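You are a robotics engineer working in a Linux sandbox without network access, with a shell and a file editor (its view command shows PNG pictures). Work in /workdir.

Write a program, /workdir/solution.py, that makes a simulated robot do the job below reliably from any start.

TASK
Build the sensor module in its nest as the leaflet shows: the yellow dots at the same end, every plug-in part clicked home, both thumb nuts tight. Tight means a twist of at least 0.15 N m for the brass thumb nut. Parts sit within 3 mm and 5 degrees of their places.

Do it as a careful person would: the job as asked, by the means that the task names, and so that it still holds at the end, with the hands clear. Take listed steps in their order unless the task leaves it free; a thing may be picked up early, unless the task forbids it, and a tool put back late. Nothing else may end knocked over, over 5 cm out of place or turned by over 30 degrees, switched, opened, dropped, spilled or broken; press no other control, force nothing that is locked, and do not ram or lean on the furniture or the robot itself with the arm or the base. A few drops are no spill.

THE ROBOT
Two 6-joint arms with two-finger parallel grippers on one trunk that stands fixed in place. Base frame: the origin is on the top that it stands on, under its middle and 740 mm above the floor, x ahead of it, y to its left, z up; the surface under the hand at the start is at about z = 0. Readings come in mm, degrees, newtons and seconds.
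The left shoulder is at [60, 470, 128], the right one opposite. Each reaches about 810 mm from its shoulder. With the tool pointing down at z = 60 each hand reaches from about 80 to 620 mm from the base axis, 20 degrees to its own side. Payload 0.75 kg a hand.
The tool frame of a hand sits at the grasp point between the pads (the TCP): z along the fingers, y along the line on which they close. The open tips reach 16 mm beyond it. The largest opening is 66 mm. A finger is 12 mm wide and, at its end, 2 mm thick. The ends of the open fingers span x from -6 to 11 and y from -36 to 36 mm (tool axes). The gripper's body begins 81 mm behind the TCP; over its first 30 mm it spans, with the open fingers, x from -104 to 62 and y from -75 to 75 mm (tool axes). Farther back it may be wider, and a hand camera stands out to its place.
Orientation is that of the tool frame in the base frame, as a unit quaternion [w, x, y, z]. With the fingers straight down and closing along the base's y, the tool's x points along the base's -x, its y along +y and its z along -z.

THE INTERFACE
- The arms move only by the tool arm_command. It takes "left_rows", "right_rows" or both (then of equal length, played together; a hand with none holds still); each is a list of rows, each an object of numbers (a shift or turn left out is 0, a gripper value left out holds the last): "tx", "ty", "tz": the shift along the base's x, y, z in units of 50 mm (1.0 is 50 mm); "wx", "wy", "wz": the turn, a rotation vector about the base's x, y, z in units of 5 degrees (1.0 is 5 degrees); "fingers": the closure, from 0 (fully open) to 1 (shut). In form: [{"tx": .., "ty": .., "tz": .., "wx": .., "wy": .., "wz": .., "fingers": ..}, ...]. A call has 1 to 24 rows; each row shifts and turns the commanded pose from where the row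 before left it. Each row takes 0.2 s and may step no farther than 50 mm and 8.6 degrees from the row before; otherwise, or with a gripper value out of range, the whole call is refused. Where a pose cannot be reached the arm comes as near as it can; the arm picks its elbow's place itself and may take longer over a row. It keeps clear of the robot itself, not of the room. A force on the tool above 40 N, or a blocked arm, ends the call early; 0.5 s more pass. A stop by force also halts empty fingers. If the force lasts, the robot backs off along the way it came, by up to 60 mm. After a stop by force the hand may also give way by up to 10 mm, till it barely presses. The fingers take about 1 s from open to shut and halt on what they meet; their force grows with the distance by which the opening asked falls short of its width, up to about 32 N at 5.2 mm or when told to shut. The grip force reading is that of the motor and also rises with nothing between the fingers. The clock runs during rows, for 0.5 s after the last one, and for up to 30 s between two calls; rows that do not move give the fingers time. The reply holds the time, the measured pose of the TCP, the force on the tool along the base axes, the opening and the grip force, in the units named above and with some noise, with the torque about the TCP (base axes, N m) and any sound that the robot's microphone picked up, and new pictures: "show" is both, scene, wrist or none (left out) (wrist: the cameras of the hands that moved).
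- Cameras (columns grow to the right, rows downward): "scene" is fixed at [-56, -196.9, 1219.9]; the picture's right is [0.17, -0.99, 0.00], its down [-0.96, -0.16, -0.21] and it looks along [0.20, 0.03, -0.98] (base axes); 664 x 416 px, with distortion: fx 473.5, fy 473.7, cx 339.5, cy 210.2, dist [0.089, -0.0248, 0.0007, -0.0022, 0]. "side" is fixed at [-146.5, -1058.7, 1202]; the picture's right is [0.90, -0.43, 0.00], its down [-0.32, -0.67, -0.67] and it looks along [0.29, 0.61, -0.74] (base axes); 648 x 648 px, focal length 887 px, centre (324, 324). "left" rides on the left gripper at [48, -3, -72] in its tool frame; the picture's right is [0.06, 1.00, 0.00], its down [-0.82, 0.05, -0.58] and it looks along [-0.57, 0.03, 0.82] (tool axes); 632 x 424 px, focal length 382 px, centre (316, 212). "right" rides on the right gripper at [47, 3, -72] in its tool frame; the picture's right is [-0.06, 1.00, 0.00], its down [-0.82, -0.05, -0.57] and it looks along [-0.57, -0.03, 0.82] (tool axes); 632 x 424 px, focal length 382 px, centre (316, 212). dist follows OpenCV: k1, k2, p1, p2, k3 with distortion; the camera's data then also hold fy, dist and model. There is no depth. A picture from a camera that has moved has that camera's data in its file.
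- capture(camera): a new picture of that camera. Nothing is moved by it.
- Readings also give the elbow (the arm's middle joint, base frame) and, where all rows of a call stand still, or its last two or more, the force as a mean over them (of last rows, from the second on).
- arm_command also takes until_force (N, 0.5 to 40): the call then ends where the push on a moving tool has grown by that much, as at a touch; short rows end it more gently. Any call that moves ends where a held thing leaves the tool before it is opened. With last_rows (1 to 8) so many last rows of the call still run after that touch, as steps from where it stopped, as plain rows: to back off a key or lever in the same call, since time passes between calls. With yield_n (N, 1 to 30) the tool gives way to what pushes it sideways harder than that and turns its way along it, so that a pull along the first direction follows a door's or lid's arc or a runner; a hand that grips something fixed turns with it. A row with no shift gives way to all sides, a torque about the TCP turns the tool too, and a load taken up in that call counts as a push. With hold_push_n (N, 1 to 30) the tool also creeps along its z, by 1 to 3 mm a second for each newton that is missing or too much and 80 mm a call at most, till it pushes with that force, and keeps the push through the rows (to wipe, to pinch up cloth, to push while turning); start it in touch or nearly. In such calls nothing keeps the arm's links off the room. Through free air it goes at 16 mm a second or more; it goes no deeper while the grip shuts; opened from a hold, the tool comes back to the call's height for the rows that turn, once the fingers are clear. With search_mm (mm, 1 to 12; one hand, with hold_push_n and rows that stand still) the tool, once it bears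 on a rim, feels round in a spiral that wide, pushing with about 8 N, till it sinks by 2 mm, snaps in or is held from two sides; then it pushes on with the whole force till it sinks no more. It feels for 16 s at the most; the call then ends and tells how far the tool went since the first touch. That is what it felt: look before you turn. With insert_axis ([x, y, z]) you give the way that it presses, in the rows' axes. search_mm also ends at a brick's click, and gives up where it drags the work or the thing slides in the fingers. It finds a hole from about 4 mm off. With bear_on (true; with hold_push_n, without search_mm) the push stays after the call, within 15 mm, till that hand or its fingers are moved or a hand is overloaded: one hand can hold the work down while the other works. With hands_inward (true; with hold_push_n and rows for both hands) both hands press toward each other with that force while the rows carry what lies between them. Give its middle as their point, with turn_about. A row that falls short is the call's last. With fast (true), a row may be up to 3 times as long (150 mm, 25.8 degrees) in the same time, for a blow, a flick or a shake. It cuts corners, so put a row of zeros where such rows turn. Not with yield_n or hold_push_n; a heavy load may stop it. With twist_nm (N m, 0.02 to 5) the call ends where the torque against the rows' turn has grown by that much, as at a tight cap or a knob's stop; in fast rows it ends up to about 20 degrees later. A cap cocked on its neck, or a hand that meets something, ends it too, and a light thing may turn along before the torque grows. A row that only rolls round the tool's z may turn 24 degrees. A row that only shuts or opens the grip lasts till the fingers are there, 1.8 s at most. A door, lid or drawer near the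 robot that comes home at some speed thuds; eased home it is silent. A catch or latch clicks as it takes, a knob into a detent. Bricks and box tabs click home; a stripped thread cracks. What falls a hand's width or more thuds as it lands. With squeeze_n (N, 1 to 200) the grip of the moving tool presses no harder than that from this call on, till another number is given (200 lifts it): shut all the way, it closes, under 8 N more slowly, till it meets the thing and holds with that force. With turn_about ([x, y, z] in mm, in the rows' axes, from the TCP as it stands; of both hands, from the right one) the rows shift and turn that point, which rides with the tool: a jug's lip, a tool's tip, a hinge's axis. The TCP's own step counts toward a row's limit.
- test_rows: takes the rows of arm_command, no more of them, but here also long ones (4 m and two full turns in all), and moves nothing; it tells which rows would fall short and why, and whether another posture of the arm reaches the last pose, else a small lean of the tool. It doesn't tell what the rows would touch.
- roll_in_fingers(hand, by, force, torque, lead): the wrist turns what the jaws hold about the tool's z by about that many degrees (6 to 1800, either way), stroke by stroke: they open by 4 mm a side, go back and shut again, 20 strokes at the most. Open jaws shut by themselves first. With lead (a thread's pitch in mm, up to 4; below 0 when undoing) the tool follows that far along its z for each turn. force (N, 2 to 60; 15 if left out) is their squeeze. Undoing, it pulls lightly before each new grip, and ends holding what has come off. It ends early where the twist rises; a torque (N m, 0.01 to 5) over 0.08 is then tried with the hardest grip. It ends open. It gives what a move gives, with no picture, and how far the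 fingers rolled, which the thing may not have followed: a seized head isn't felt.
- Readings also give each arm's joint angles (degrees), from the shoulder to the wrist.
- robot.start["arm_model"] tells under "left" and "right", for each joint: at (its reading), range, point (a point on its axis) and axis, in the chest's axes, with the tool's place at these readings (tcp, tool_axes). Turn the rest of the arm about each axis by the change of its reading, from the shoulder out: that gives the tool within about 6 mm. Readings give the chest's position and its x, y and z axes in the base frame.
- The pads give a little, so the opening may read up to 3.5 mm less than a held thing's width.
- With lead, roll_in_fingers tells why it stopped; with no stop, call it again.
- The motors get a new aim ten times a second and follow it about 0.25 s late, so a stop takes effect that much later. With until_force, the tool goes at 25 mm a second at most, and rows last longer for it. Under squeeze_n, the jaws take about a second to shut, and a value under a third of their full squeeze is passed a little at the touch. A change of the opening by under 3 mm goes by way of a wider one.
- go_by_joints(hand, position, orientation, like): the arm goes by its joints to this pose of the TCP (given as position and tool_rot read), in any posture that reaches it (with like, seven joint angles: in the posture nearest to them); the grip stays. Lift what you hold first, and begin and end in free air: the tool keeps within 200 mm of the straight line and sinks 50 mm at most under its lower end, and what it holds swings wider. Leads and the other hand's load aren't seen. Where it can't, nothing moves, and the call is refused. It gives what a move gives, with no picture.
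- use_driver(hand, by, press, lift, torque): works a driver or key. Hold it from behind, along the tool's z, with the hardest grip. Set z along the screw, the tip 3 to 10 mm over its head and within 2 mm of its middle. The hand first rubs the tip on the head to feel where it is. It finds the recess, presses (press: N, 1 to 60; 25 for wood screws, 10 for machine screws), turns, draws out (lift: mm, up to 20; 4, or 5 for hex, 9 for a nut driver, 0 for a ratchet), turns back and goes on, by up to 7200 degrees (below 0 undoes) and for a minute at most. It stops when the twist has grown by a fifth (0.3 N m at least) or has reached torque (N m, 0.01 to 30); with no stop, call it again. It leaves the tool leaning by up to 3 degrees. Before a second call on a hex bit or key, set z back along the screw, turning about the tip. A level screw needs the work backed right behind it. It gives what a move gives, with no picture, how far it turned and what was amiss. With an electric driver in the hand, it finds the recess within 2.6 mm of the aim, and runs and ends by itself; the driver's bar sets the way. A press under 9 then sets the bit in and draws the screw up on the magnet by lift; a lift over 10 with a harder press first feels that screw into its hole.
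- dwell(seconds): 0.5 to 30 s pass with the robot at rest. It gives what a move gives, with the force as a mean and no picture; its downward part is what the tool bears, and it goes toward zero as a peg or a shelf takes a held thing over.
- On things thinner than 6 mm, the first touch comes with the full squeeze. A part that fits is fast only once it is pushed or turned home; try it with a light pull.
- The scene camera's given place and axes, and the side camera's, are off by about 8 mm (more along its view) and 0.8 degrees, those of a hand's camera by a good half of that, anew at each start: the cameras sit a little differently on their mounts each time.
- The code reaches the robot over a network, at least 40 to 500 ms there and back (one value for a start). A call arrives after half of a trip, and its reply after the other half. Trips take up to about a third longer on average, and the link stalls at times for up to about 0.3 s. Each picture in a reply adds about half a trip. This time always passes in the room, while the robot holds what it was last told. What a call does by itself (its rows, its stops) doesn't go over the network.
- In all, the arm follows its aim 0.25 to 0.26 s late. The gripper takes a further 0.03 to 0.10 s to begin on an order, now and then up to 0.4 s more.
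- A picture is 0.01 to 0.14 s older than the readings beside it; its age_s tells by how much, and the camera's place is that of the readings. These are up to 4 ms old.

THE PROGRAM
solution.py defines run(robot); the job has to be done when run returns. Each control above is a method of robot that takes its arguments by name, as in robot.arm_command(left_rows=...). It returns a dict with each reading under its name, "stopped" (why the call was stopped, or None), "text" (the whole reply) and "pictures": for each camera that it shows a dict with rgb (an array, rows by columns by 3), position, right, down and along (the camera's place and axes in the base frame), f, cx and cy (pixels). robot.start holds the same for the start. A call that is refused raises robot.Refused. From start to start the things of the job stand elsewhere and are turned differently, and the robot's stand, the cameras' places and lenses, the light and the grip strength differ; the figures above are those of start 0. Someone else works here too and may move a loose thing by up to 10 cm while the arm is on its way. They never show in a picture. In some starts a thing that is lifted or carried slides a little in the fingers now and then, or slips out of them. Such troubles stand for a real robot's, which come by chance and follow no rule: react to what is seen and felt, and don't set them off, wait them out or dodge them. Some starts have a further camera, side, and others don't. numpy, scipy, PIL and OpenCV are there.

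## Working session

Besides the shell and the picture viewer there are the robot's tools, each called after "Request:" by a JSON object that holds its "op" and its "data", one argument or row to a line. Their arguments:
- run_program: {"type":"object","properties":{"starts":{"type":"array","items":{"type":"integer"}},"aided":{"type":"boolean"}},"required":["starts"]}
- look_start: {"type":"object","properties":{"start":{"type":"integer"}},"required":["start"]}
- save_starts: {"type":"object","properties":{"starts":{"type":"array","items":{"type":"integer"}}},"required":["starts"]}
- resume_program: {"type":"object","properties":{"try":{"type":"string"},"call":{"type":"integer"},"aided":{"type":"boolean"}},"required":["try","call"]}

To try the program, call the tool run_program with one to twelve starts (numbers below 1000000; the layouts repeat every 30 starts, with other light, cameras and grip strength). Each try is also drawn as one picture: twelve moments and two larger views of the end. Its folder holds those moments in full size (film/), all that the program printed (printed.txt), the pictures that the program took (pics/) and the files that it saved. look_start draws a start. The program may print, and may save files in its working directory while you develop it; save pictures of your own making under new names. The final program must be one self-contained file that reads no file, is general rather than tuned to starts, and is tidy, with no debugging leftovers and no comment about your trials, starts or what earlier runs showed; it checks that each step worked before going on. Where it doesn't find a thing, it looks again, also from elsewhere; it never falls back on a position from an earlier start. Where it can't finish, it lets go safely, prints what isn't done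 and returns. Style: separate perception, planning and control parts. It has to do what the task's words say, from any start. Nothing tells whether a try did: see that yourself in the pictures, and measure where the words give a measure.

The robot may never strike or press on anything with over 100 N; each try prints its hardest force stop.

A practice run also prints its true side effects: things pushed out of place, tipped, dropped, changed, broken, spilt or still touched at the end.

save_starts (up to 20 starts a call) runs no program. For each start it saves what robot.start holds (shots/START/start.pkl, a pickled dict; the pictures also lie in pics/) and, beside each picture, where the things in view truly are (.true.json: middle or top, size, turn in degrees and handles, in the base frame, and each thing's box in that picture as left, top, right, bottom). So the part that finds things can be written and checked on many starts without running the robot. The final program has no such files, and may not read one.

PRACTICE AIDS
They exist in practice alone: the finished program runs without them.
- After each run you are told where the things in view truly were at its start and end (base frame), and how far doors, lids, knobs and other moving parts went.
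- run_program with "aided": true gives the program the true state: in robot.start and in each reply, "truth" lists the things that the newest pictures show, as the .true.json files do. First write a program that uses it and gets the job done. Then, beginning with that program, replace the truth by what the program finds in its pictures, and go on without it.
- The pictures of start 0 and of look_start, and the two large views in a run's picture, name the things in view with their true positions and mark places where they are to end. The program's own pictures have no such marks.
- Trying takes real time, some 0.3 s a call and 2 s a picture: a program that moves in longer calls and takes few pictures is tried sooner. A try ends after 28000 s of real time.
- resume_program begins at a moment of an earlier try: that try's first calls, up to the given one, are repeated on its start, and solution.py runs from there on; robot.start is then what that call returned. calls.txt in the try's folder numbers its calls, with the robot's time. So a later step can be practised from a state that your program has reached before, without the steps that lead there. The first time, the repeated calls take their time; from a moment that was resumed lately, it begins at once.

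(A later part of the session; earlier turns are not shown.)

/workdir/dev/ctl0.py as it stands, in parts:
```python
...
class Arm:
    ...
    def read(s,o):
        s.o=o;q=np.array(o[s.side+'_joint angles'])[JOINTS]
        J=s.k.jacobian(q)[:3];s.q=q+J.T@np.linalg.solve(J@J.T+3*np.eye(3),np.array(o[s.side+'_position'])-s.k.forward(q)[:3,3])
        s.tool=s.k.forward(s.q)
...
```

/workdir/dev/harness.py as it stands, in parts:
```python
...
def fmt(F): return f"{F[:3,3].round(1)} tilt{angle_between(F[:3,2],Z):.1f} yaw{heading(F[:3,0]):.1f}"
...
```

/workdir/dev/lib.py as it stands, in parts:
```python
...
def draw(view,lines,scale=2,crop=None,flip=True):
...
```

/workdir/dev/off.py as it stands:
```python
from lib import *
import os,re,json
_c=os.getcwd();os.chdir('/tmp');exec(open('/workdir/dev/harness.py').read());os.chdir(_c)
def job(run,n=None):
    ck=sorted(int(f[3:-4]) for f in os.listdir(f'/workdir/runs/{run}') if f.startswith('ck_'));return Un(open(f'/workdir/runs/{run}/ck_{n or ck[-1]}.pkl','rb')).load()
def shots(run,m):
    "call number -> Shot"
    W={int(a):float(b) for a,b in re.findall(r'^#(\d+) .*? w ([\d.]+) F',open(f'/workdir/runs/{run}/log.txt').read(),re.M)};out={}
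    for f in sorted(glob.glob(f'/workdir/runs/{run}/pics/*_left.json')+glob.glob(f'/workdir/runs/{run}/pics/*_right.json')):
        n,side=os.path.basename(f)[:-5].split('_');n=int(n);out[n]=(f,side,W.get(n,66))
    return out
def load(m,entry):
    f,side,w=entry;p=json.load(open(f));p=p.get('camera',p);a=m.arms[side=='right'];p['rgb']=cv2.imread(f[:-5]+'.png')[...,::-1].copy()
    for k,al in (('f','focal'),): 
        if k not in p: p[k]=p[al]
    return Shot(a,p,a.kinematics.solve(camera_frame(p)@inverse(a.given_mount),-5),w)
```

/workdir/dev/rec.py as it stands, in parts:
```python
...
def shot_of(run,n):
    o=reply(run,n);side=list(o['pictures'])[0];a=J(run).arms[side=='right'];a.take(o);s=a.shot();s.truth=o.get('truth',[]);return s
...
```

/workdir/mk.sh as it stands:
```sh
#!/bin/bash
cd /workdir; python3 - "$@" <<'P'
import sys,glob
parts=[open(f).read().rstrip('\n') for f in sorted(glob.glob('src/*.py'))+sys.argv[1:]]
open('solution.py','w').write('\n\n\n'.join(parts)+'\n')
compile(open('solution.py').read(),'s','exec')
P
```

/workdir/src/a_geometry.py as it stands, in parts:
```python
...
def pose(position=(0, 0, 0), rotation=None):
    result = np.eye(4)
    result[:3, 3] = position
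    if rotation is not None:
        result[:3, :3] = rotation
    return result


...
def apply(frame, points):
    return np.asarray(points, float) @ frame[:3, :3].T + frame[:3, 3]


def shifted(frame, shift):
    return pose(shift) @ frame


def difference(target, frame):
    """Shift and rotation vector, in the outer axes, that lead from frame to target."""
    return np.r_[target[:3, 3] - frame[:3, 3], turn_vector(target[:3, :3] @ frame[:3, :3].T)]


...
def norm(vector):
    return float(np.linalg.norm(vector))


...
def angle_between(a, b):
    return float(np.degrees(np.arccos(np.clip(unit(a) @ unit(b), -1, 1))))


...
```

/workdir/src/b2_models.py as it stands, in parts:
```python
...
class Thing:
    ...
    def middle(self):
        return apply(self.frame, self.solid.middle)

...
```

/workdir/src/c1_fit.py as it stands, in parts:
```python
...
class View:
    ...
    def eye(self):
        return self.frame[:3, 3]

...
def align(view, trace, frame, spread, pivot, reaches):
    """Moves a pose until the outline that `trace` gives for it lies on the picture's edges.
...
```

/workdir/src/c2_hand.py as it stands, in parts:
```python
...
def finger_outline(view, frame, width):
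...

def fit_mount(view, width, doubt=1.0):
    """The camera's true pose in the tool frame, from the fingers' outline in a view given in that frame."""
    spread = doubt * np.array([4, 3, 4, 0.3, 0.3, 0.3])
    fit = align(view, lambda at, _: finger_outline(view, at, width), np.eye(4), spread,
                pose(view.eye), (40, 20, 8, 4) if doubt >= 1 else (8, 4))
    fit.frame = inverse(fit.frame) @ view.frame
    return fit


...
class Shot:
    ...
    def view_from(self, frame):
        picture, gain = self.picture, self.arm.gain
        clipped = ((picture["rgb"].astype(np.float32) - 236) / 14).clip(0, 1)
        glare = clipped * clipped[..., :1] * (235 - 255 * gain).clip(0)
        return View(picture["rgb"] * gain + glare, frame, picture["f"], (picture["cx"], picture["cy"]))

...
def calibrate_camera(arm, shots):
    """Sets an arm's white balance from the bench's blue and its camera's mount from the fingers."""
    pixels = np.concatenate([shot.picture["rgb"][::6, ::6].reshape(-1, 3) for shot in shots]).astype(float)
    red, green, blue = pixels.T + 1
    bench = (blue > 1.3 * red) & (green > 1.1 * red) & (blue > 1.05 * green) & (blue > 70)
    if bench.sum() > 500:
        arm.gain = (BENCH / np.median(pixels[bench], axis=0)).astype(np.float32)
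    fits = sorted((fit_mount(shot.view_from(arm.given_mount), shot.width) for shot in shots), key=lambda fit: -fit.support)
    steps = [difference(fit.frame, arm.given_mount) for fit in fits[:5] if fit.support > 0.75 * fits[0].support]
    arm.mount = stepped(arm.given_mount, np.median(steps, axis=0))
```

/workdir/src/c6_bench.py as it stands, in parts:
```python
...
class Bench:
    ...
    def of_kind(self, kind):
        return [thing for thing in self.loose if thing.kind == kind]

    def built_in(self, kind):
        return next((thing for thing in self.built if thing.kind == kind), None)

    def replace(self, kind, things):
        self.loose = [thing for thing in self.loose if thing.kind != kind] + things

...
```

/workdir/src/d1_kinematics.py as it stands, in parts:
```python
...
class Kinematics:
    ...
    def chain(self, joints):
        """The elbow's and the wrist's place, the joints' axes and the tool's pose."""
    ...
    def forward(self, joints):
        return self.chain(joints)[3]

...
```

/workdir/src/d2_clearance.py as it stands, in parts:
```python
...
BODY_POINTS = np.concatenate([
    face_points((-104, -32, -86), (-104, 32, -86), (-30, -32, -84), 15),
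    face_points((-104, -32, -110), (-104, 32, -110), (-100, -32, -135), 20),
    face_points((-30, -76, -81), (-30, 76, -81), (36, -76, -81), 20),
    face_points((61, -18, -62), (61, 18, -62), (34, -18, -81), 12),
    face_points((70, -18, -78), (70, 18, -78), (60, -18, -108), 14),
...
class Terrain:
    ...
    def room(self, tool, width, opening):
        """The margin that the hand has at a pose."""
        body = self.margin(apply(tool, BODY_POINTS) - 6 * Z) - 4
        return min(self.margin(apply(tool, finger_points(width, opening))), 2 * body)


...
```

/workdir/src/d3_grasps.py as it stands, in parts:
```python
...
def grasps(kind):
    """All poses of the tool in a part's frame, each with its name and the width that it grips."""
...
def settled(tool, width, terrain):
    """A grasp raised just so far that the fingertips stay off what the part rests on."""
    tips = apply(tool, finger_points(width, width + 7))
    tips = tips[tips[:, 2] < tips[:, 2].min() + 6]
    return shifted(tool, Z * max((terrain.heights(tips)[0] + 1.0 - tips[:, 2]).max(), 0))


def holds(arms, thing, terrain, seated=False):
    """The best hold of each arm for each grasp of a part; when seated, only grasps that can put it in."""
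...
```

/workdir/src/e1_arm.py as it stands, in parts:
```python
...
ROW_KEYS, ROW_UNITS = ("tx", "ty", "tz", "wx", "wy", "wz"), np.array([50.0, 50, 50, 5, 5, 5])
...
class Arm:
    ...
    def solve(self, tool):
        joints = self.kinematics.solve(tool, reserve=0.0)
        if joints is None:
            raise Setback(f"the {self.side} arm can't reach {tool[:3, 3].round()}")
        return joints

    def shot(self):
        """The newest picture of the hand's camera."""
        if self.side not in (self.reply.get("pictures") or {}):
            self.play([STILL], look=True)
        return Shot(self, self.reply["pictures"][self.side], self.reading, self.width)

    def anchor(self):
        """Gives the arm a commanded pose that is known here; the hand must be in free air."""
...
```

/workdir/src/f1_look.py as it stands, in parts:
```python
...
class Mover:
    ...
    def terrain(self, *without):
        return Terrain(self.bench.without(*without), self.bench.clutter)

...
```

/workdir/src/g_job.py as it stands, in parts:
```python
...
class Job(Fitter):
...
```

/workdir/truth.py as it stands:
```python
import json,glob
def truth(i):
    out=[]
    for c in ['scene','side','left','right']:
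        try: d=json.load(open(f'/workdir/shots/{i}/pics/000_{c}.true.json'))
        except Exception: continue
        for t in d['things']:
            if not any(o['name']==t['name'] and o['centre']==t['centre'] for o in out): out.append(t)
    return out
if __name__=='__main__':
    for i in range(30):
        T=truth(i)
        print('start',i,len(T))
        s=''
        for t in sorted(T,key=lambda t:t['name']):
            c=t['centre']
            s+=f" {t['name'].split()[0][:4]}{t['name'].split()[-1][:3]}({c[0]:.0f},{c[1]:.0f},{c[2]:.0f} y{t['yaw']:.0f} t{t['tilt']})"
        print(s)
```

```bash
cd /workdir && cat src/c1_fit.py; cd dev && cat > t53.py <<'P'
from rec import *
run='027_start17';m=job(run,28);a=m.arms[1]
N=[n for n in sorted(int(f[:-4]) for f in os.listdir(f'/workdir/runs/{run}/shots') if f.endswith('pkl')) if n<=28]
sh=[s for s in (shot_of(run,n) for n in N) if s.arm.side==a.side][:7];s=sh[2]
t=time.time()
res=[]
for d in itertools.product((-8,0,8),repeat=3):
    f=fit_mount(s.view_from(shifted(a.given_mount,d)),s.width);res.append((f.support,d,difference(f.frame,a.given_mount)))
print(time.time()-t)
for r in sorted(res,key=lambda r:-r[0])[:12]: print(round(r[0],2),r[1],r[2].round(1))
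v=s.view_from(a.given_mount);o=finger_outline(v,np.eye(4),s.width);cv2.imwrite('/tmp/m.png',draw(v,[o.pixels],1.5))
P
python3 t53.py
```

```text
# =============================================================================
# Perception: fitting a solid's outline to the edges in a picture
# =============================================================================

class View:
    """A pinhole picture with the camera's pose; `hidden` marks what the fingers cover, `backdrop` where they are behind."""

    def __init__(self, rgb, frame, focal, centre):
        self.rgb, self.frame, self.focal = rgb, frame, focal
        self.centre = np.asarray(centre, float) - 0.5
        self.smooth = cv2.GaussianBlur(rgb.astype(np.float32), (0, 0), 0.7)
        self.hidden, self.backdrop = np.zeros((2, *rgb.shape[:2]), bool)

    @property
    def eye(self):
        return self.frame[:3, 3]

    def depth(self, points):
        return (np.asarray(points, float) - self.eye) @ self.frame[:3, 2]

    def project(self, points):
        local = (np.asarray(points, float) - self.eye) @ self.frame[:3, :3]
        return local[..., :2] / np.maximum(local[..., 2:], 1.0) * self.focal + self.centre

    def rays(self, pixels):
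        """The directions of sight, scaled to unit depth."""
        flat = (np.asarray(pixels, float) - self.centre) / self.focal
        return np.concatenate([flat, np.ones_like(flat[..., :1])], -1) @ self.frame[:3, :3].T

    def at_height(self, pixels, height):
        rays = self.rays(pixels)
        return self.eye + rays * ((height - self.eye[2]) / np.minimum(rays[..., 2:], -1e-3))

    def sees(self, pixels, border=3):
        rows, columns = self.hidden.shape
        u, v = np.moveaxis(np.round(pixels).astype(int), -1, 0)
        inside = (u >= border) & (u < columns - border) & (v >= border) & (v < rows - border)
        return inside & ~self.hidden[v.clip(0, rows - 1), u.clip(0, columns - 1)]

    def colours(self, pixels):
        maps = np.asarray(pixels, np.float32).reshape(-1, pixels.shape[-2], 2)
        values = cv2.remap(self.smooth, maps, None, cv2.INTER_LINEAR, borderMode=cv2.BORDER_REPLICATE)
        return values.reshape(*pixels.shape[:-1], 3)


def cast(things, eye, rays):
    """Depth, shaded colour, gloss and thing number of what each ray meets first."""
    depth = np.full(len(rays), np.inf)
    colour = np.tile(np.array(BENCH, float), (len(rays), 1))
    gloss = np.zeros(len(rays), bool)
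    owner = np.full(len(rays), -1)
    for number, thing in enumerate(things):
        solid, frame = thing.solid, thing.frame
        hit, piece, normal = solid.cast(apply(inverse(frame), eye), rays @ frame[:3, :3])
        nearer = hit < depth
        shade = thing.light * (0.6 + 0.4 * (normal[nearer] @ frame[2, :3]).clip(0, 1))
        depth[nearer], owner[nearer] = hit[nearer], number
        colour[nearer] = solid.colour[piece[nearer]] * shade[:, None]
        gloss[nearer] = solid.gloss[piece[nearer]]
    return depth, colour, gloss, owner


def contrast(after, before):
    """A colour step as brightness and (weighted) hue terms that don't depend on the lighting."""
    step = np.log((after + 20) / (before + 20))
    brightness = step.mean(-1, keepdims=True)
    return np.concatenate([brightness, 2.5 * (step - brightness)], -1)


@dataclass
class Outline:
    """Points on a thing's visible edges, with the colour step expected across each."""
    points: np.ndarray
    pixels: np.ndarray
    normals: np.ndarray
    steps: np.ndarray
    gloss: np.ndarray
    pieces: np.ndarray


def image_normals(view, points, tangents):
    along = unit(view.project(points + 0.1 * tangents) - view.project(points))
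    return along[:, ::-1] * [1, -1]


def outline(view, thing, others=(), spacing=5.0):
    """The edges of a thing that should show in the view, with the other things around it."""
    frame = thing.frame
    points, tangents, pieces = thing.solid.edges(apply(inverse(frame), view.eye), spacing / view.focal)
    world = apply(frame, points)
    pixels = view.project(world)
    keep = view.sees(pixels) & (view.depth(world) > 20)
    points, pieces, world, pixels = points[keep], pieces[keep], world[keep], pixels[keep]
    normals = image_normals(view, world, tangents[keep] @ frame[:3, :3].T)
    probes = np.concatenate([pixels, pixels + 1.5 * normals, pixels - 1.5 * normals])
    depth, colour, gloss, owner = cast([thing, *others], view.eye, view.rays(probes))
    behind = (owner != 0) & view.backdrop[tuple(np.round(probes).astype(int).T[::-1])]
    colour[behind], gloss[behind] = FINGER, False
    colour, gloss = colour.reshape(3, -1, 3), gloss.reshape(3, -1)
    steps = contrast(colour[1], colour[2])
    gloss = gloss[1] | gloss[2]
    steps[gloss, 0] *= 0.3
    keep = (depth[:len(pixels)] > view.depth(world) - 0.3) & (np.linalg.norm(steps, axis=1) > 0.2)
    return Outline(points[keep], pixels[keep], normals[keep], steps[keep], gloss[keep], pieces[keep])


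def edge_candidates(view, line, reach, count=4):
    """For each outline point, the offsets of the best matching edges across it and their quality."""
    offsets = np.arange(-reach - 3, reach + 4)
    tangents = line.normals[:, None, ::-1] * [-1, 1]
    across = line.pixels[:, None] + offsets[:, None] * line.normals[:, None]
    profile = sum(view.colours(across + aside * tangents) for aside in (-1.5, 0, 1.5)) / 3
    trust = np.ones_like(line.steps)
    trust[line.gloss, 0] = 0.3
    size = np.linalg.norm(line.steps, axis=1, keepdims=True)
    way = line.steps / size
    channel = way[:, :1] * trust[:, :1] / 3 + 2.5 * way[:, 1:]
    signal = np.einsum("nsc,nc->ns", profile, channel / (profile.mean(1) + 20))
    slope = signal[:, 2:] - signal[:, :-2]
    before, at, after = slope[:, 1:-3], slope[:, 2:-2], slope[:, 3:-1]
    steps = contrast(profile[:, 5:-1], profile[:, 1:-5]) * trust[:, None]
    matched = np.einsum("nsc,nc->ns", steps, way).clip(0)
    quality = (matched / (0.6 * size)).clip(0, 1) * (matched / (np.linalg.norm(steps, axis=2) + 0.03)) ** 2
    quality *= (at >= before) & (at > after) & view.sees(across[:, 3:-3])
    quality *= np.sqrt((at / (at.max(1, keepdims=True) + 1e-6)).clip(0, 1) * 0.8 + 0.2)
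    place = offsets[3:-3] + (0.5 * (before - after) / np.minimum(before - 2 * at + after, -1e-6)).clip(-1, 1)
    best = np.argsort(-quality, axis=1)[:, :count]
    return np.take_along_axis(place, best, 1), np.take_along_axis(quality, best, 1)


@dataclass
class Fit:
    """A fitted pose, the share of its outline that the picture confirms, and how well it is known."""
    frame: np.ndarray
    support: float = 0.0
    count: int = 0
    information: np.ndarray = field(default_factory=lambda: np.zeros((6, 6)))


def align(view, trace, frame, spread, pivot, reaches):
    """Moves a pose until the outline that `trace` gives for it lies on the picture's edges.

    `spread` tells how far the pose may be off, as shifts and turns in the frame `pivot`.
    """
    twist, prior = np.zeros(6), np.diag(1 / np.square(np.asarray(spread, float)))
    local = inverse(pivot) @ frame
    fit = Fit(frame)
    for reach in reaches:
        line = trace(pivot @ twist_pose(twist) @ local, max(4.0, reach / 2))
        if len(line.points) < 8:
            return Fit(frame)
        places, quality = edge_candidates(view, line, reach)
        points = apply(local, line.points)

        def offsets(at):
            return ((view.project(apply(pivot @ twist_pose(at), points)) - line.pixels) * line.normals).sum(1)

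        jacobian = np.stack([offsets(twist + 0.01 * axis) - offsets(twist) for axis in np.eye(6)], 1) / 0.01
        for width in np.geomspace(reach / 1.5, max(0.8, reach / 6), 7):
            misses = places - offsets(twist)[:, None]
            weights = quality ** 2 * np.exp(-0.5 * (misses / width) ** 2)
            weights /= weights.sum(1, keepdims=True) + 0.15
            weights /= 4 * max(width, 1.0) ** 2
            information = jacobian.T * weights.sum(1) @ jacobian
            twist = twist + np.linalg.solve(information + prior, jacobian.T @ (weights * misses).sum(1) - prior @ twist)
        near = np.exp(-0.5 * ((places - offsets(twist)[:, None]) / 1.3) ** 2)
        fit = Fit(pivot @ twist_pose(twist) @ local, float((quality * near).max(1).mean()), len(points), information)
    return fit


def overlapping(view, thing, others, margin=15):
    """Those of the other things that show near a thing in the picture."""
    def bounds(of):
        pixels = view.project(of.corners)
        return pixels.min(0), pixels.max(0)

    low, high = bounds(thing)
    return [other for other, (begin, end) in ((other, bounds(other)) for other in others if other is not thing)
            if (begin < high + margin).all() and (end > low - margin).all()]


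def fit_thing(view, thing, spread, others=(), pivot=None, reaches=(12, 6, 4)):
    others = overlapping(view, thing, others)
    return align(view, lambda at, spacing: outline(view, thing.at(at), others, spacing), thing.frame,
                 spread, pose(thing.middle) if pivot is None else pivot, reaches)


def search(view, line, reach, turns=(0,)):
    """The swing about the eye that brings an outline, up to `reach` pixels off, onto the picture."""
    if len(line.points) < 8:
        return np.eye(4)
    shrink = 3
    span = reach // shrink + 1
    small = cv2.resize(view.smooth, None, fx=1 / shrink, fy=1 / shrink, interpolation=cv2.INTER_AREA)
    small = contrast(cv2.GaussianBlur(small, (0, 0), 0.8), 0.0)
    slopes = 3 * np.concatenate(np.gradient(small, axis=(1, 0)), 2)
    slopes[cv2.resize(view.hidden.astype(np.uint8), slopes.shape[1::-1]) > 0] = 0
    pad = 2 * span + 20
    slopes = np.pad(slopes, ((pad, pad), (pad, pad), (0, 0)))
    chosen = slice(None, None, len(line.points) // 250 + 1)
    steps = line.steps[chosen] / (line.steps[chosen] ** 2).sum(1, keepdims=True)
    middle = line.pixels.mean(0)
    best = -1.0, np.zeros(2), 0.0
    for angle in turns:
        spin = turn(Z * angle)[:2, :2]
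        cells = np.round(((line.pixels[chosen] - middle) @ spin.T + middle - 1) / shrink).astype(int) + pad
        score = np.zeros((2 * span + 1, 2 * span + 1), np.float32)
        for (u, v), normal, step in zip(cells, line.normals[chosen] @ spin.T, steps):
            window = slopes[v - span:v + span + 1, u - span:u + span + 1]
            if window.shape[:2] == score.shape:
                score += (window @ np.outer(normal, step).ravel().astype(np.float32)).clip(0, 0.7)
        if score.max() > best[0]:
            best = score.max(), (np.array(np.unravel_index(score.argmax(), score.shape))[::-1] - span) * shrink, angle
    was, now = unit(view.rays(middle)), unit(view.rays(middle + best[1]))
    return pose(view.eye, swing(was, now) @ turn(was * best[2])) @ pose(-view.eye)
0.6864101886749268
0.88 (-8, 0, 8) [-10.5  -5.6   2.4   0.4  -0.5   0.1]
0.88 (-8, 0, 0) [-10.5  -5.6   2.3   0.4  -0.4   0.1]
0.88 (-8, 0, -8) [-10.5  -5.6   2.3   0.4  -0.4   0.1]
0.88 (0, -8, 0) [-10.5  -5.7   2.4   0.3  -0.5   0.1]
0.88 (0, -8, -8) [-10.5  -5.7   2.3   0.3  -0.5   0.1]
0.88 (-8, -8, 8) [-10.5  -5.7   2.4   0.3  -0.5   0.1]
0.88 (-8, -8, 0) [-10.5  -5.7   2.3   0.3  -0.5   0.1]
0.88 (-8, -8, -8) [-10.5  -5.7   2.3   0.3  -0.4   0.1]
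0.59 (-8, 8, 0) [-9.8 -4.8 -1.1  0.1 -0.2  0.3]
0.57 (0, 0, -8) [-9.1 -4.1 -4.  -0.  -0.2  0.5]
0.57 (-8, 8, -8) [-8.7 -3.4 -5.5 -0.  -0.2  0.6]
0.56 (0, 8, -8) [-8.4 -3.2 -6.4 -0.  -0.2  0.7][ WARN:0@1.138] global loadsave.cpp:1063 imwrite_ Unsupported depth image for selected encoder is fallbacked to CV_8U.
```

```bash
cd /workdir && python3 - <<'P'
def sub(f,a,b,n=1):
    s=open(f).read(); assert s.count(a)>=1,(f,a); open(f,'w').write(s.replace(a,b,n))
f='src/c2_hand.py'
sub(f,'''def fit_mount(view, width, doubt=1.0):
    """The camera's true pose in the tool frame, from the fingers' outline in a view given in that frame."""
    spread = doubt * np.array([4, 3, 4, 0.3, 0.3, 0.3])
    fit = align(view, lambda at, _: finger_outline(view, at, width), np.eye(4), spread,
                pose(view.eye), (40, 20, 8, 4) if doubt >= 1 else (8, 4))
''','''def fit_mount(shot, place):
    """The camera's true pose in the tool frame, from the fingers' outline and a guess at its place there."""
    view = shot.view_from(pose(place, shot.arm.given_mount[:3, :3]))
    fit = align(view, lambda at, _: finger_outline(view, at, shot.width), np.eye(4), (4, 3, 4, 0.3, 0.3, 0.3),
                pose(view.eye), (40, 20, 8, 4))
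''')
sub(f,'''    fits = sorted((fit_mount(shot.view_from(arm.given_mount), shot.width) for shot in shots), key=lambda fit: -fit.support)
''','''    guesses = arm.given_mount[:3, 3] + list(itertools.product((0, -9, 9), repeat=3))
    rough = max((fit_mount(shot, place) for shot in shots[2:4] for place in guesses), key=lambda fit: fit.support)
    fits = sorted((fit_mount(shot, rough.frame[:3, 3]) for shot in shots), key=lambda fit: -fit.support)
''')
P
grep -n "board" runs/027_start16/log.txt | cut -c1-200 | head; cd dev; cat > t47.py <<'P'
from rec import *
m=job(sys.argv[1]);b=m.bench.of_kind('board')[0];print(fmt(b.frame),b.frame[:3,2]);T=m.terrain(b)
print([(t.kind,t.middle.round()) for t in m.bench.loose if t.middle[1]<0])
tk=holds(m.arms,b,T);print('takes',{(k[0][0],k[1],int(k[2])):round(h.cost,1) for k,h in tk.items()})
seat=m.steps[0];g=m.bench.built_in('housing').frame@seat.frame
st=holds(m.arms,Thing('board',g),T,True);print('seats',{(k[0][0],k[1],int(k[2])):round(h.cost,1) for k,h in st.items()})
for a in m.arms:
  k=a.kinematics
  for name,gr,w in grasps('board'):
    t=b.frame@gr
    if -t[2,2]>.6 and k.solve(t,-50) is not None: print(a.side[0],name[0],int(name[1]),k.solve(t,-50).round(),k.solve(t) is not None,T.room(settled(t,w,T),w,43),(settled(t,w,T)-t)[2,3].round(1))
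P
python3 t47.py 027_start16; ls ../runs/027_start16/*board*
```

```text
174:CHECKPOINT 89 board
175:===== board t217 cpu29 real279 rss373
179:  inspected board ('[  74.8 -263.1    7.5] tilt17.8 yaw173.2', 0.0) was [  75. -265.   10.] v021_inspect_board.jpg
181:SETBACK no grasp brings the board to its place
183:  inspected board ('[  75.  -263.8    7.4] tilt18.5 yaw173.1', 0.0) was [  75. -264.   12.] v022_inspect_board.jpg
185:SETBACK no grasp brings the board to its place
187:  inspected board ('[  74.8 -263.1    7.9] tilt18.8 yaw173.2', 0.0) was [  75. -265.   11.] v023_inspect_board.jpg
189:SETBACK no grasp brings the board to its place
190:SKIP board skip
[  74.8 -263.5    6.2] tilt15.0 yaw173.1 [-0.03 -0.26  0.97]
[('board', array([  75., -265.,   10.])), ('cover', array([ 457., -337.,   28.]))]
takes {}
seats {('l', 0, -30): np.float64(3.5), ('l', 0, -20): np.float64(0.6), ('l', 0, -10): np.float64(0.2), ('r', 0, -10): np.float64(0.3), ('l', 0, 0): np.float64(0.0), ('r', 0, 0): np.float64(0.0), ('l', 0, 10): np.float64(0.2), ('r', 0, 10): np.float64(0.2), ('r', 0, 20): np.float64(0.6), ('r', 0, 30): np.float64(1.4), ('r', 1, -30): np.float64(5.6), ('l', 1, -20): np.float64(5.1), ('r', 1, -20): np.float64(1.4), ('l', 1, -10): np.float64(0.2), ('r', 1, -10): np.float64(0.2), ('l', 1, 0): np.float64(0.0), ('r', 1, 0): np.float64(0.0), ('l', 1, 10): np.float64(0.2), ('r', 1, 10): np.float64(2.4), ('l', 1, 20): np.float64(0.6), ('l', 1, 30): np.float64(1.4)}
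r 0 -48 [  41.    6.  147.   47.   66. -174.] False 16 0.0
r 0 -30 [  50.   -9.  153.   44.   51. -160.] False 16 0.0
r 0 -20 [  59.  -16.  156.   38.   42. -146.] False 16 0.0
r 0 -10 [  71.  -22.  157.   24.   34. -122.] False 16 0.0
r 0 0 [ 84. -23. 158.  -0.  31. -89.] False 16 0.0
r 0 10 [ 98. -21. 157. -24.  34. -55.] False 16 0.0
r 0 20 [109. -15. 155. -38.  42. -33.] False 16 0.0
r 0 30 [118.  -8. 152. -44.  51. -19.] False 16 0.0
r 0 -42 [  43.    1.  149.   47.   62. -171.] False 16 0.0
r 0 -36 [  46.   -4.  151.   46.   57. -166.] False 16 0.0
r 0 36 [121.  -3. 151. -45.  56. -13.] False 16 0.0
r 0 42 [124.   3. 148. -46.  61.  -8.] False -10 0.0
r 0 48 [126.   8. 146. -46.  65.  -5.] False -10 0.0
r 1 -48 [126.   6. 147. -46.  66. 174.] False 16 0.0
r 1 -30 [116.  -9. 153. -44.  51. 160.] False 16 0.0
r 1 -20 [107. -17. 156. -37.  42. 145.] False 16 0.0
r 1 -10 [ 95. -22. 157. -23.  34. 121.] False 16 0.0
r 1 0 [ 81. -23. 158.   1.  31.  87.] False 16 0.0
r 1 10 [ 68. -21. 157.  25.  35.  54.] False 16 0.0
r 1 20 [ 57. -15. 155.  38.  43.  32.] False 16 0.0
r 1 30 [ 49.  -7. 152.  44.  51.  18.] False 16 0.0
r 1 -42 [123.   1. 149. -46.  61. 170.] False 16 0.0
r 1 -36 [120.  -4. 151. -45.  56. 166.] False 16 0.0
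r 1 36 [ 45.  -2. 150.  46.  56.  13.] False 16 0.0
r 1 42 [ 42.   3. 148.  46.  61.   8.] False -10 0.0
r 1 48 [ 40.   8. 146.  47.  66.   5.] False -10 0.0
../runs/027_start16/v021_inspect_board.jpg
../runs/027_start16/v022_inspect_board.jpg
../runs/027_start16/v023_inspect_board.jpg
```

View /workdir/runs/027_start16/v021_inspect_board.jpg

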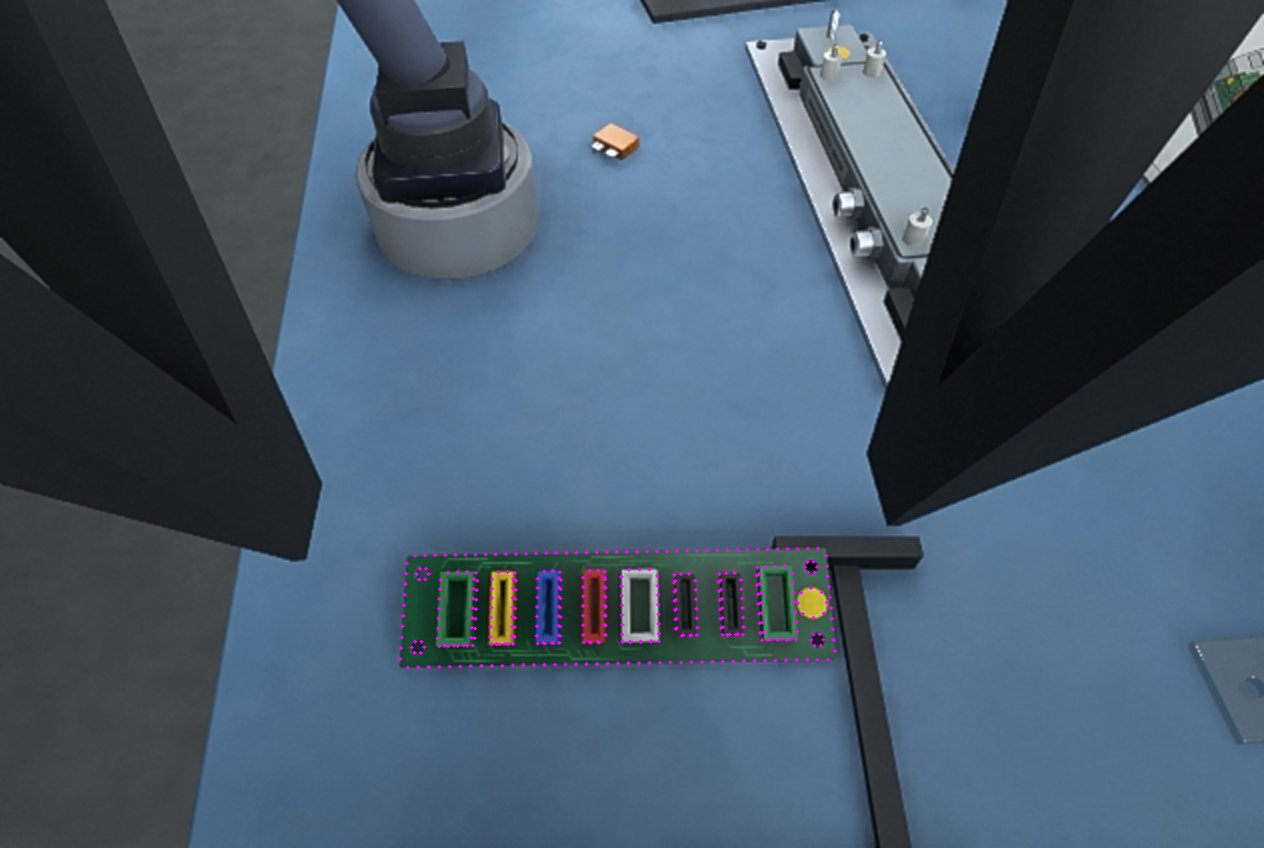

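```bash
cd /workdir && python3 - <<'P'
from truth import truth
import numpy as np
for i in range(30):
    T=truth(i);T=list(T.values()) if isinstance(T,dict) else T
    out=[]
    for x in T:
        c=np.array(x['centre']);d=[np.hypot(c[0]-60,c[1]-s) for s in (470,-470)]
        if 'circuit' in x['name'] or 'cover' in x['name']: out.append(f"{x['name'][:5]}({c[0]:.0f},{c[1]:.0f} t{x['tilt']} y{x['yaw']:.0f} L{d[0]:.0f} R{d[1]:.0f})")
        elif min(d)<235 and 'rest' not in x['name']: out.append(f"{x['name'][:8]}({c[0]:.0f},{c[1]:.0f} d{min(d):.0f})")
    print(i,*out)
P
grep -rhn "self\|itself\|robot" runs/*/log.txt | grep -v Trace | cut -c1-260 | head -10
```

```text
0 circu(89,-280 t0 y-172 L751 R192) clear(415,-524 t0 y-89 L1055 R359)
1 circu(22,-265 t0 y-149 L736 R208) clear(330,-477 t0 y-88 L985 R270) blade fu(222,344 d205)
2 circu(47,-293 t0 y24 L763 R177) clear(374,-397 t0 y-93 L922 R322) relay(181,383 d149)
3 circu(8,-250 t0 y92 L722 R226) clear(340,-293 t0 y96 L813 R331) relay(197,282 d233) blue sen(243,368 d210) yellow s(179,323 d189)
4 circu(44,-223 t2 y26 L693 R248) clear(473,-395 t0 y0 L959 R420) terminal(131,330 d157) yellow s(240,355 d214)
5 circu(100,-292 t6 y-161 L763 R182) clear(480,-366 t0 y-175 L936 R433) spacer(253,492 d194) blade fu(210,486 d151) yellow s(240,355 d214)
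6 circu(104,-301 t0 y-156 L772 R175) clear(411,-203 t0 y-108 L759 R441) terminal(93,338 d136) relay(193,506 d138) yellow s(240,355 d214) terminal(91,251 d221)
7 circu(107,-205 t0 y100 L677 R269) clear(348,-303 t0 y-91 L825 R333) spacer(158,641 d197) spacer(95,346 d129) spacer(231,583 d205) red sens(240,355 d214) yellow s(240,455 d181) terminal(165,278 d219)
8 circu(62,-316 t0 y-166 L786 R154) clear(359,-305 t0 y-94 L831 R342) spacer(264,438 d206) spacer(16,267 d208) terminal(229,322 d225) yellow s(240,355 d214) brass th(270,501 d212)
9 circu(108,-274 t0 y-111 L746 R202) clear(380,-162 t0 y88 L708 R444) spacer(248,477 d188) yellow s(232,358 d205)
10 circu(72,-217 t0 y-86 L687 R253) clear(399,-423 t0 y103 L955 R342)
11 circu(194,-275 t0 y-6 L757 R237) clear(379,-332 t0 y-107 L863 R348) spacer(3,262 d216) blue sen(250,355 d222) yellow s(190,305 d210)
12 circu(79,-285 t0 y42 L755 R186) clear(378,-404 t0 y-85 L930 R325) yellow s(240,355 d214) terminal(151,350 d151)
13 circu(95,-150 t0 y11 L621 R322) clear(465,-288 t0 y-68 L859 R444) spacer(178,551 d143) red sens(235,346 d214) yellow s(237,446 d179)
14 circu(138,-229 t19 y-53 L703 R253) clear(451,-228 t0 y85 L800 R460) spacer(112,303 d175) red sens(240,355 d214) yellow s(240,455 d181)
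15 circu(207,-520 t6 y-121 L1001 R155) clear(458,-472 t0 y-54 L1023 R398) spacer(83,310 d162)
16 circu(67,-265 t18 y173 L735 R205) clear(449,-338 t0 y176 L897 R411) blue sen(221,414 d170) yellow s(168,358 d156)
17 circu(78,-281 t21 y-24 L751 R190) clear(390,-314 t0 y-90 L851 R365)
18 circu(236,-441 t8 y-113 L928 R178) clear(459,-518 t0 y74 L1066 R402)
19 circu(195,-278 t0 y44 L760 R235) clear(424,-334 t0 y-97 L883 R389) spacer(89,291 d181) relay(226,477 d166) yellow s(240,355 d214)
20 circu(320,-208 t3 y-65 L726 R369) clear(431,-488 t0 y59 L1027 R371) blade fu(144,367 d133) blue sen(186,306 d207) yellow s(123,260 d219)
21 circu(173,-326 t2 y170 L804 R183) clear(400,-236 t0 y-76 L784 R413) spacer(103,316 d160) terminal(190,351 d176) yellow s(240,355 d214)
22 circu(303,-369 t19 y-87 L873 R263) clear(386,-552 t0 y94 L1073 R336) blade fu(101,318 d157)
23 circu(141,-271 t0 y138 L745 R215) clear(497,-274 t0 y172 L863 R479) spacer(161,350 d157) yellow s(240,355 d214) brass th(265,489 d206)
24 circu(96,-189 t0 y-107 L660 R283) clear(447,-504 t0 y-45 L1048 R388) blue sen(218,300 d232)
25 circu(148,-274 t0 y-68 L749 R215) clear(502,-398 t0 y157 L974 R448) yellow s(244,350 d220)
26 circu(110,-247 t0 y-73 L719 R229) clear(515,-345 t0 y136 L933 R472) spacer(92,318 d155) spacer(274,502 d216) yellow s(240,355 d214)
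27 circu(109,-228 t0 y-124 L700 R247) clear(392,-195 t0 y-72 L743 R431) spacer(134,269 d214) relay(154,346 d156)
28 circu(279,-353 t34 y-2 L852 R248) clear(451,-507 t0 y86 L1052 R393) terminal(244,381 d204)
29 circu(400,-239 t0 y78 L786 R411) clear(456,-502 t0 y-28 L1050 R397)
99:    shot = self.carry(arm, shifted(self.tool_for(goal, move.give.tool), Z * (seat.entry + 12)))
101:    self.hover(arm, tool, carried=apply(self.grasp, spanned(Thing(self.held.kind, np.eye(4)))[::3]), rest=1, look=True)
104:    self.fly(arm, above, [above, arm.solve(tool)], **options)
110:    return self.send([self.aim(joints, way) for joints, way in zip(path, ways)], **options)
113:    return self.play(rows, **options)
116:    raise Setback(f"the {self.side} arm stopped: {self.reply['stopped'] or 'out of reach'}")
275:    self.reach(arm, shifted(aim, Z * (entry + 2.0)), 0.35)
283:    joints = self.solve(target)
285:    raise Setback(f"the {self.side} arm can't reach {tool[:3, 3].round()}")
651:    raise Setback(f"the {self.held.kind} doesn't go in")
```

```bash
cd /workdir && cat > dev/exp_e.py <<'P'
def run(robot):
    job=Job(robot);a=job.arms[1];k=a.kinematics;a.anchor()
    for waist,sh,roll,pitch,spin in [(84,-23,0,31,-89),(84,-23,0,31,0),(84,-23,0,31,170),(84,-10,44,51,-160),(84,-35,0,45,90),(20,-23,0,45,0),(20,-23,0,45,175),(20,-10,0,35,90),(20,-40,0,65,90),(20,-51,0,75,0)]:
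        last=k.forward(a.command);rows=[];E=[120,135]+list(range(144,172,2))
        for e in E:
            F=k.forward(np.array([waist,sh,e,roll,pitch,spin],float));rows.append(dict(zip(ROW_KEYS,(difference(F,last)/ROW_UNITS).tolist())));last=F
        try: r=robot.test_rows(right_rows=rows);t=r['text'] if isinstance(r,dict) else r
        except robot.Refused as e: t=repr(e)
        print((waist,sh,roll,pitch,spin),' '.join(l for l in t.split('\n') if not l.startswith(('clock','left','chest','right_')))[:420])
P
./mk.sh dev/exp_e.py
```

```text
(no output)
```

Request:
{"op": "run_program", "data": {
  "starts": [16],
  "aided": true
}}

```text
start 16: the program ran to its end; ended at 5 s after 11 calls; force stops 0; side effects: none; picture: runs/028_start16/film.png
truly, at the start (base frame, mm): circuit board middle [67.0, -265.0, 12.0], turned 173.0 degrees; clear cover middle [449.0, -338.0, 28.0], turned 176.0 degrees; spacer middle [106.0, 149.0, 7.0], turned 70.0 degrees; spacer middle [514.0, 318.0, 7.0], turned -44.0 degrees; spacer middle [178.0, 152.0, 7.0], turned -95.0 degrees; spacer middle [395.0, 157.0, 7.0], turned 84.0 degrees; terminal plug middle [295.0, 401.0, 20.0], turned 117.0 degrees; blade fuse middle [359.0, 354.0, 10.0], turned -173.0 degrees; blade fuse middle [104.0, 62.0, 5.0], turned 44.0 degrees; relay middle [364.0, 49.0, 16.0], turned -69.0 degrees; red sensor card middle [180.0, 258.0, 25.0], turned -83.0 degrees; blue sensor card middle [221.0, 414.0, 25.0], turned -83.0 degrees; yellow sensor card middle [168.0, 358.0, 25.0], turned -83.0 degrees; terminal plug middle [311.0, 349.0, 20.0], turned -49.0 degrees; brass thumb nut middle [505.0, 271.0, 8.0], turned 113.0 degrees; brass thumb nut middle [422.0, 243.0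, 8.0], turned 96.0 degrees
truly, at the end (base frame, mm): circuit board middle [67.0, -265.0, 12.0], turned 173.0 degrees; clear cover middle [449.0, -338.0, 28.0], turned 176.0 degrees; spacer middle [106.0, 149.0, 7.0], turned 70.0 degrees; spacer middle [514.0, 318.0, 7.0], turned -44.0 degrees; spacer middle [178.0, 152.0, 7.0], turned -95.0 degrees; spacer middle [395.0, 157.0, 7.0], turned 84.0 degrees; terminal plug middle [295.0, 401.0, 20.0], turned 117.0 degrees; blade fuse middle [359.0, 354.0, 10.0], turned -173.0 degrees; blade fuse middle [104.0, 62.0, 5.0], turned 44.0 degrees; relay middle [364.0, 49.0, 16.0], turned -69.0 degrees; red sensor card middle [180.0, 258.0, 25.0], turned -83.0 degrees; blue sensor card middle [221.0, 414.0, 25.0], turned -83.0 degrees; yellow sensor card middle [168.0, 358.0, 25.0], turned -83.0 degrees; terminal plug middle [311.0, 349.0, 20.0], turned -49.0 degrees; brass thumb nut middle [505.0, 271.0, 8.0], turned 113.0 degrees; brass thumb nut middle [422.0, 243.0, 8.0], turned 96.0 degrees
(84, -23, 0, 31, -89) right hand would fall short: row 10, 11, 12, 13, 14, 15, 16 (row 10: the arm would meet the robot's body; short by 5.0 mm and 1.0 degrees; no clear posture reaches the last pose from here)
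(84, -23, 0, 31, 0) right hand would fall short: row 11, 12, 13, 14, 15, 16 (row 11: the arm would meet the robot's body; short by 3.0 mm and 0.0 degrees; no clear posture reaches the last pose from here)
(84, -23, 0, 31, 170) right hand would fall short: row 11, 12, 13, 14, 15, 16 (row 11: the arm would meet the robot's body; short by 20.0 mm and 2.0 degrees; no clear posture reaches the last pose from here)
(84, -10, 44, 51, -160) right hand would fall short: row 1, 2, 3, 4, 5, 6, 7, 8, 9, 10, 11, 12, 13, 14, 15, 16 (row 1: joint 6 at its end (1 is at the shoulder); short by 71.0 mm and 19.0 degrees; no clear posture reaches the last pose from here)
(84, -35, 0, 45, 90) right hand would fall short: row 10, 11, 12, 13, 14, 15, 16 (row 10: the arm would meet the robot's body; short by 9.0 mm and 1.0 degrees; no clear posture reaches the last pose from here)
(20, -23, 0, 45, 0) right hand would fall short: row 11, 12, 13, 14, 15, 16 (row 11: the arm would meet the robot's body; short by 9.0 mm and 1.0 degrees; no clear posture reaches the last pose from here)
(20, -23, 0, 45, 175) right hand would fall short: row 10, 11, 12, 13, 14, 15, 16 (row 10: the arm would meet the robot's body; short by 14.0 mm and 2.0 degrees; no clear posture reaches the last pose from here)
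(20, -10, 0, 35, 90) right hand would fall short: row 8, 9, 10, 11, 12, 13, 14, 15, 16 (row 8: the arm would meet the robot's body; short by 8.0 mm and 1.0 degrees; no clear posture reaches the last pose from here)
(20, -40, 0, 65, 90) right hand would fall short: row 7, 8, 9, 10, 11, 12, 13, 14, 15, 16 (row 7: the arm would meet the robot's body; short by 15.0 mm and 2.0 degrees; no clear posture reaches the last pose from here)
(20, -51, 0, 75, 0) right hand would fall short: row 8, 9, 10, 11, 12, 13, 14, 15, 16 (row 8: the arm would meet the robot's body; short by 9.0 mm and 1.0 degrees; no clear posture reaches the last pose from here)
```

```bash
cd /workdir/dev && cat > t54.py <<'P'
from rec import *
m=job('027_start16');k=m.arms[1].kinematics
def info(q):
    el,w,_,T=k.chain(np.array(q,float));P=apply(T,BODY_POINTS)-k.shoulder;w=w-k.shoulder;t=T[:3,3]-k.shoulder
    seg=np.linspace(w,t-81*T[:3,2],8);up=np.linspace(np.zeros(3),el-k.shoulder,30)
    r=np.hypot(P[:,0],P[:,1]);i=r.argmin()
    print(q,f'wrist r{np.hypot(*w[:2]):.0f} z{w[2]:.0f} tcp r{np.hypot(*t[:2]):.0f} z{t[2]+128:.0f} tilt{angle_between(T[:3,2],-Z):.0f} body r{r[i]:.0f} z{P[i,2]:.0f} body-upper {np.linalg.norm(P[:,None]-up,axis=2).min():.0f} axis-upper {np.linalg.norm(seg[:,None]-up,axis=2).min():.0f}')
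for q in [(84,-23,157.3,0,31,-89),(84,-23,159.6,0,31,0),(84,-23,158,0,31,170),(84,-35,157,0,45,90),(20,-23,159,0,45,0),(20,-23,156.3,0,45,175),(20,-10,153,0,35,90),(20,-40,150,0,65,90),(20,-51,153,0,75,0)]: info(q)
print()
for q in [(50,-9,153,44,51,-160),(59,-16,156,38,42,-146),(71,-22,157,24,34,-122),(109,-15,155,-38,42,-33),(118,-8,152,-44,51,-19),(57,-15,155,38,43,32),(49,-7,152,44,51,18),(45,-2,150,46,56,13)]: info(q)
P
python3 t54.py
```

```text
(84, -23, 157.3, 0, 31, -89) wrist r152 z90 tcp r203 z25 tilt15 body r109 z-44 body-upper 117 axis-upper 167
(84, -23, 159.6, 0, 31, 0) wrist r144 z82 tcp r187 z15 tilt12 body r101 z72 body-upper 107 axis-upper 157
(84, -23, 158, 0, 31, 170) wrist r150 z87 tcp r198 z22 tilt14 body r66 z-1 body-upper 66 axis-upper 164
(84, -35, 157, 0, 45, 90) wrist r131 z121 tcp r176 z54 tilt13 body r84 z-12 body-upper 85 axis-upper 155
(20, -23, 159, 0, 45, 0) wrist r146 z84 tcp r142 z12 tilt1 body r74 z-37 body-upper 82 axis-upper 144
(20, -23, 156.3, 0, 45, 175) wrist r156 z94 tcp r162 z22 tilt2 body r54 z1 body-upper 54 axis-upper 159
(20, -10, 153, 0, 35, 90) wrist r187 z66 tcp r194 z-5 tilt2 body r115 z-55 body-upper 128 axis-upper 186
(20, -40, 150, 0, 65, 90) wrist r135 z166 tcp r152 z95 tilt5 body r69 z41 body-upper 80 axis-upper 152
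(20, -51, 153, 0, 75, 0) wrist r98 z173 tcp r108 z101 tilt3 body r35 z48 body-upper 54 axis-upper 117

(50, -9, 153, 44, 51, -160) wrist r188 z63 tcp r203 z24 tilt33 body r109 z-42 body-upper 116 axis-upper 185
(59, -16, 156, 38, 42, -146) wrist r167 z75 tcp r200 z22 tilt25 body r105 z-42 body-upper 113 axis-upper 173
(71, -22, 157, 24, 34, -122) wrist r155 z88 tcp r205 z27 tilt19 body r107 z84 body-upper 117 axis-upper 169
(109, -15, 155, -38, 42, -33) wrist r173 z75 tcp r205 z22 tilt25 body r108 z-40 body-upper 116 axis-upper 177
(118, -8, 152, -44, 51, -19) wrist r194 z63 tcp r207 z23 tilt33 body r112 z-40 body-upper 119 axis-upper 189
(57, -15, 155, 38, 43, 32) wrist r173 z75 tcp r203 z23 tilt25 body r106 z-39 body-upper 113 axis-upper 177
(49, -7, 152, 44, 51, 18) wrist r195 z59 tcp r206 z20 tilt33 body r111 z-42 body-upper 119 axis-upper 189
(45, -2, 150, 46, 56, 13) wrist r208 z48 tcp r207 z20 tilt39 body r115 z-44 body-upper 123 axis-upper 197
```

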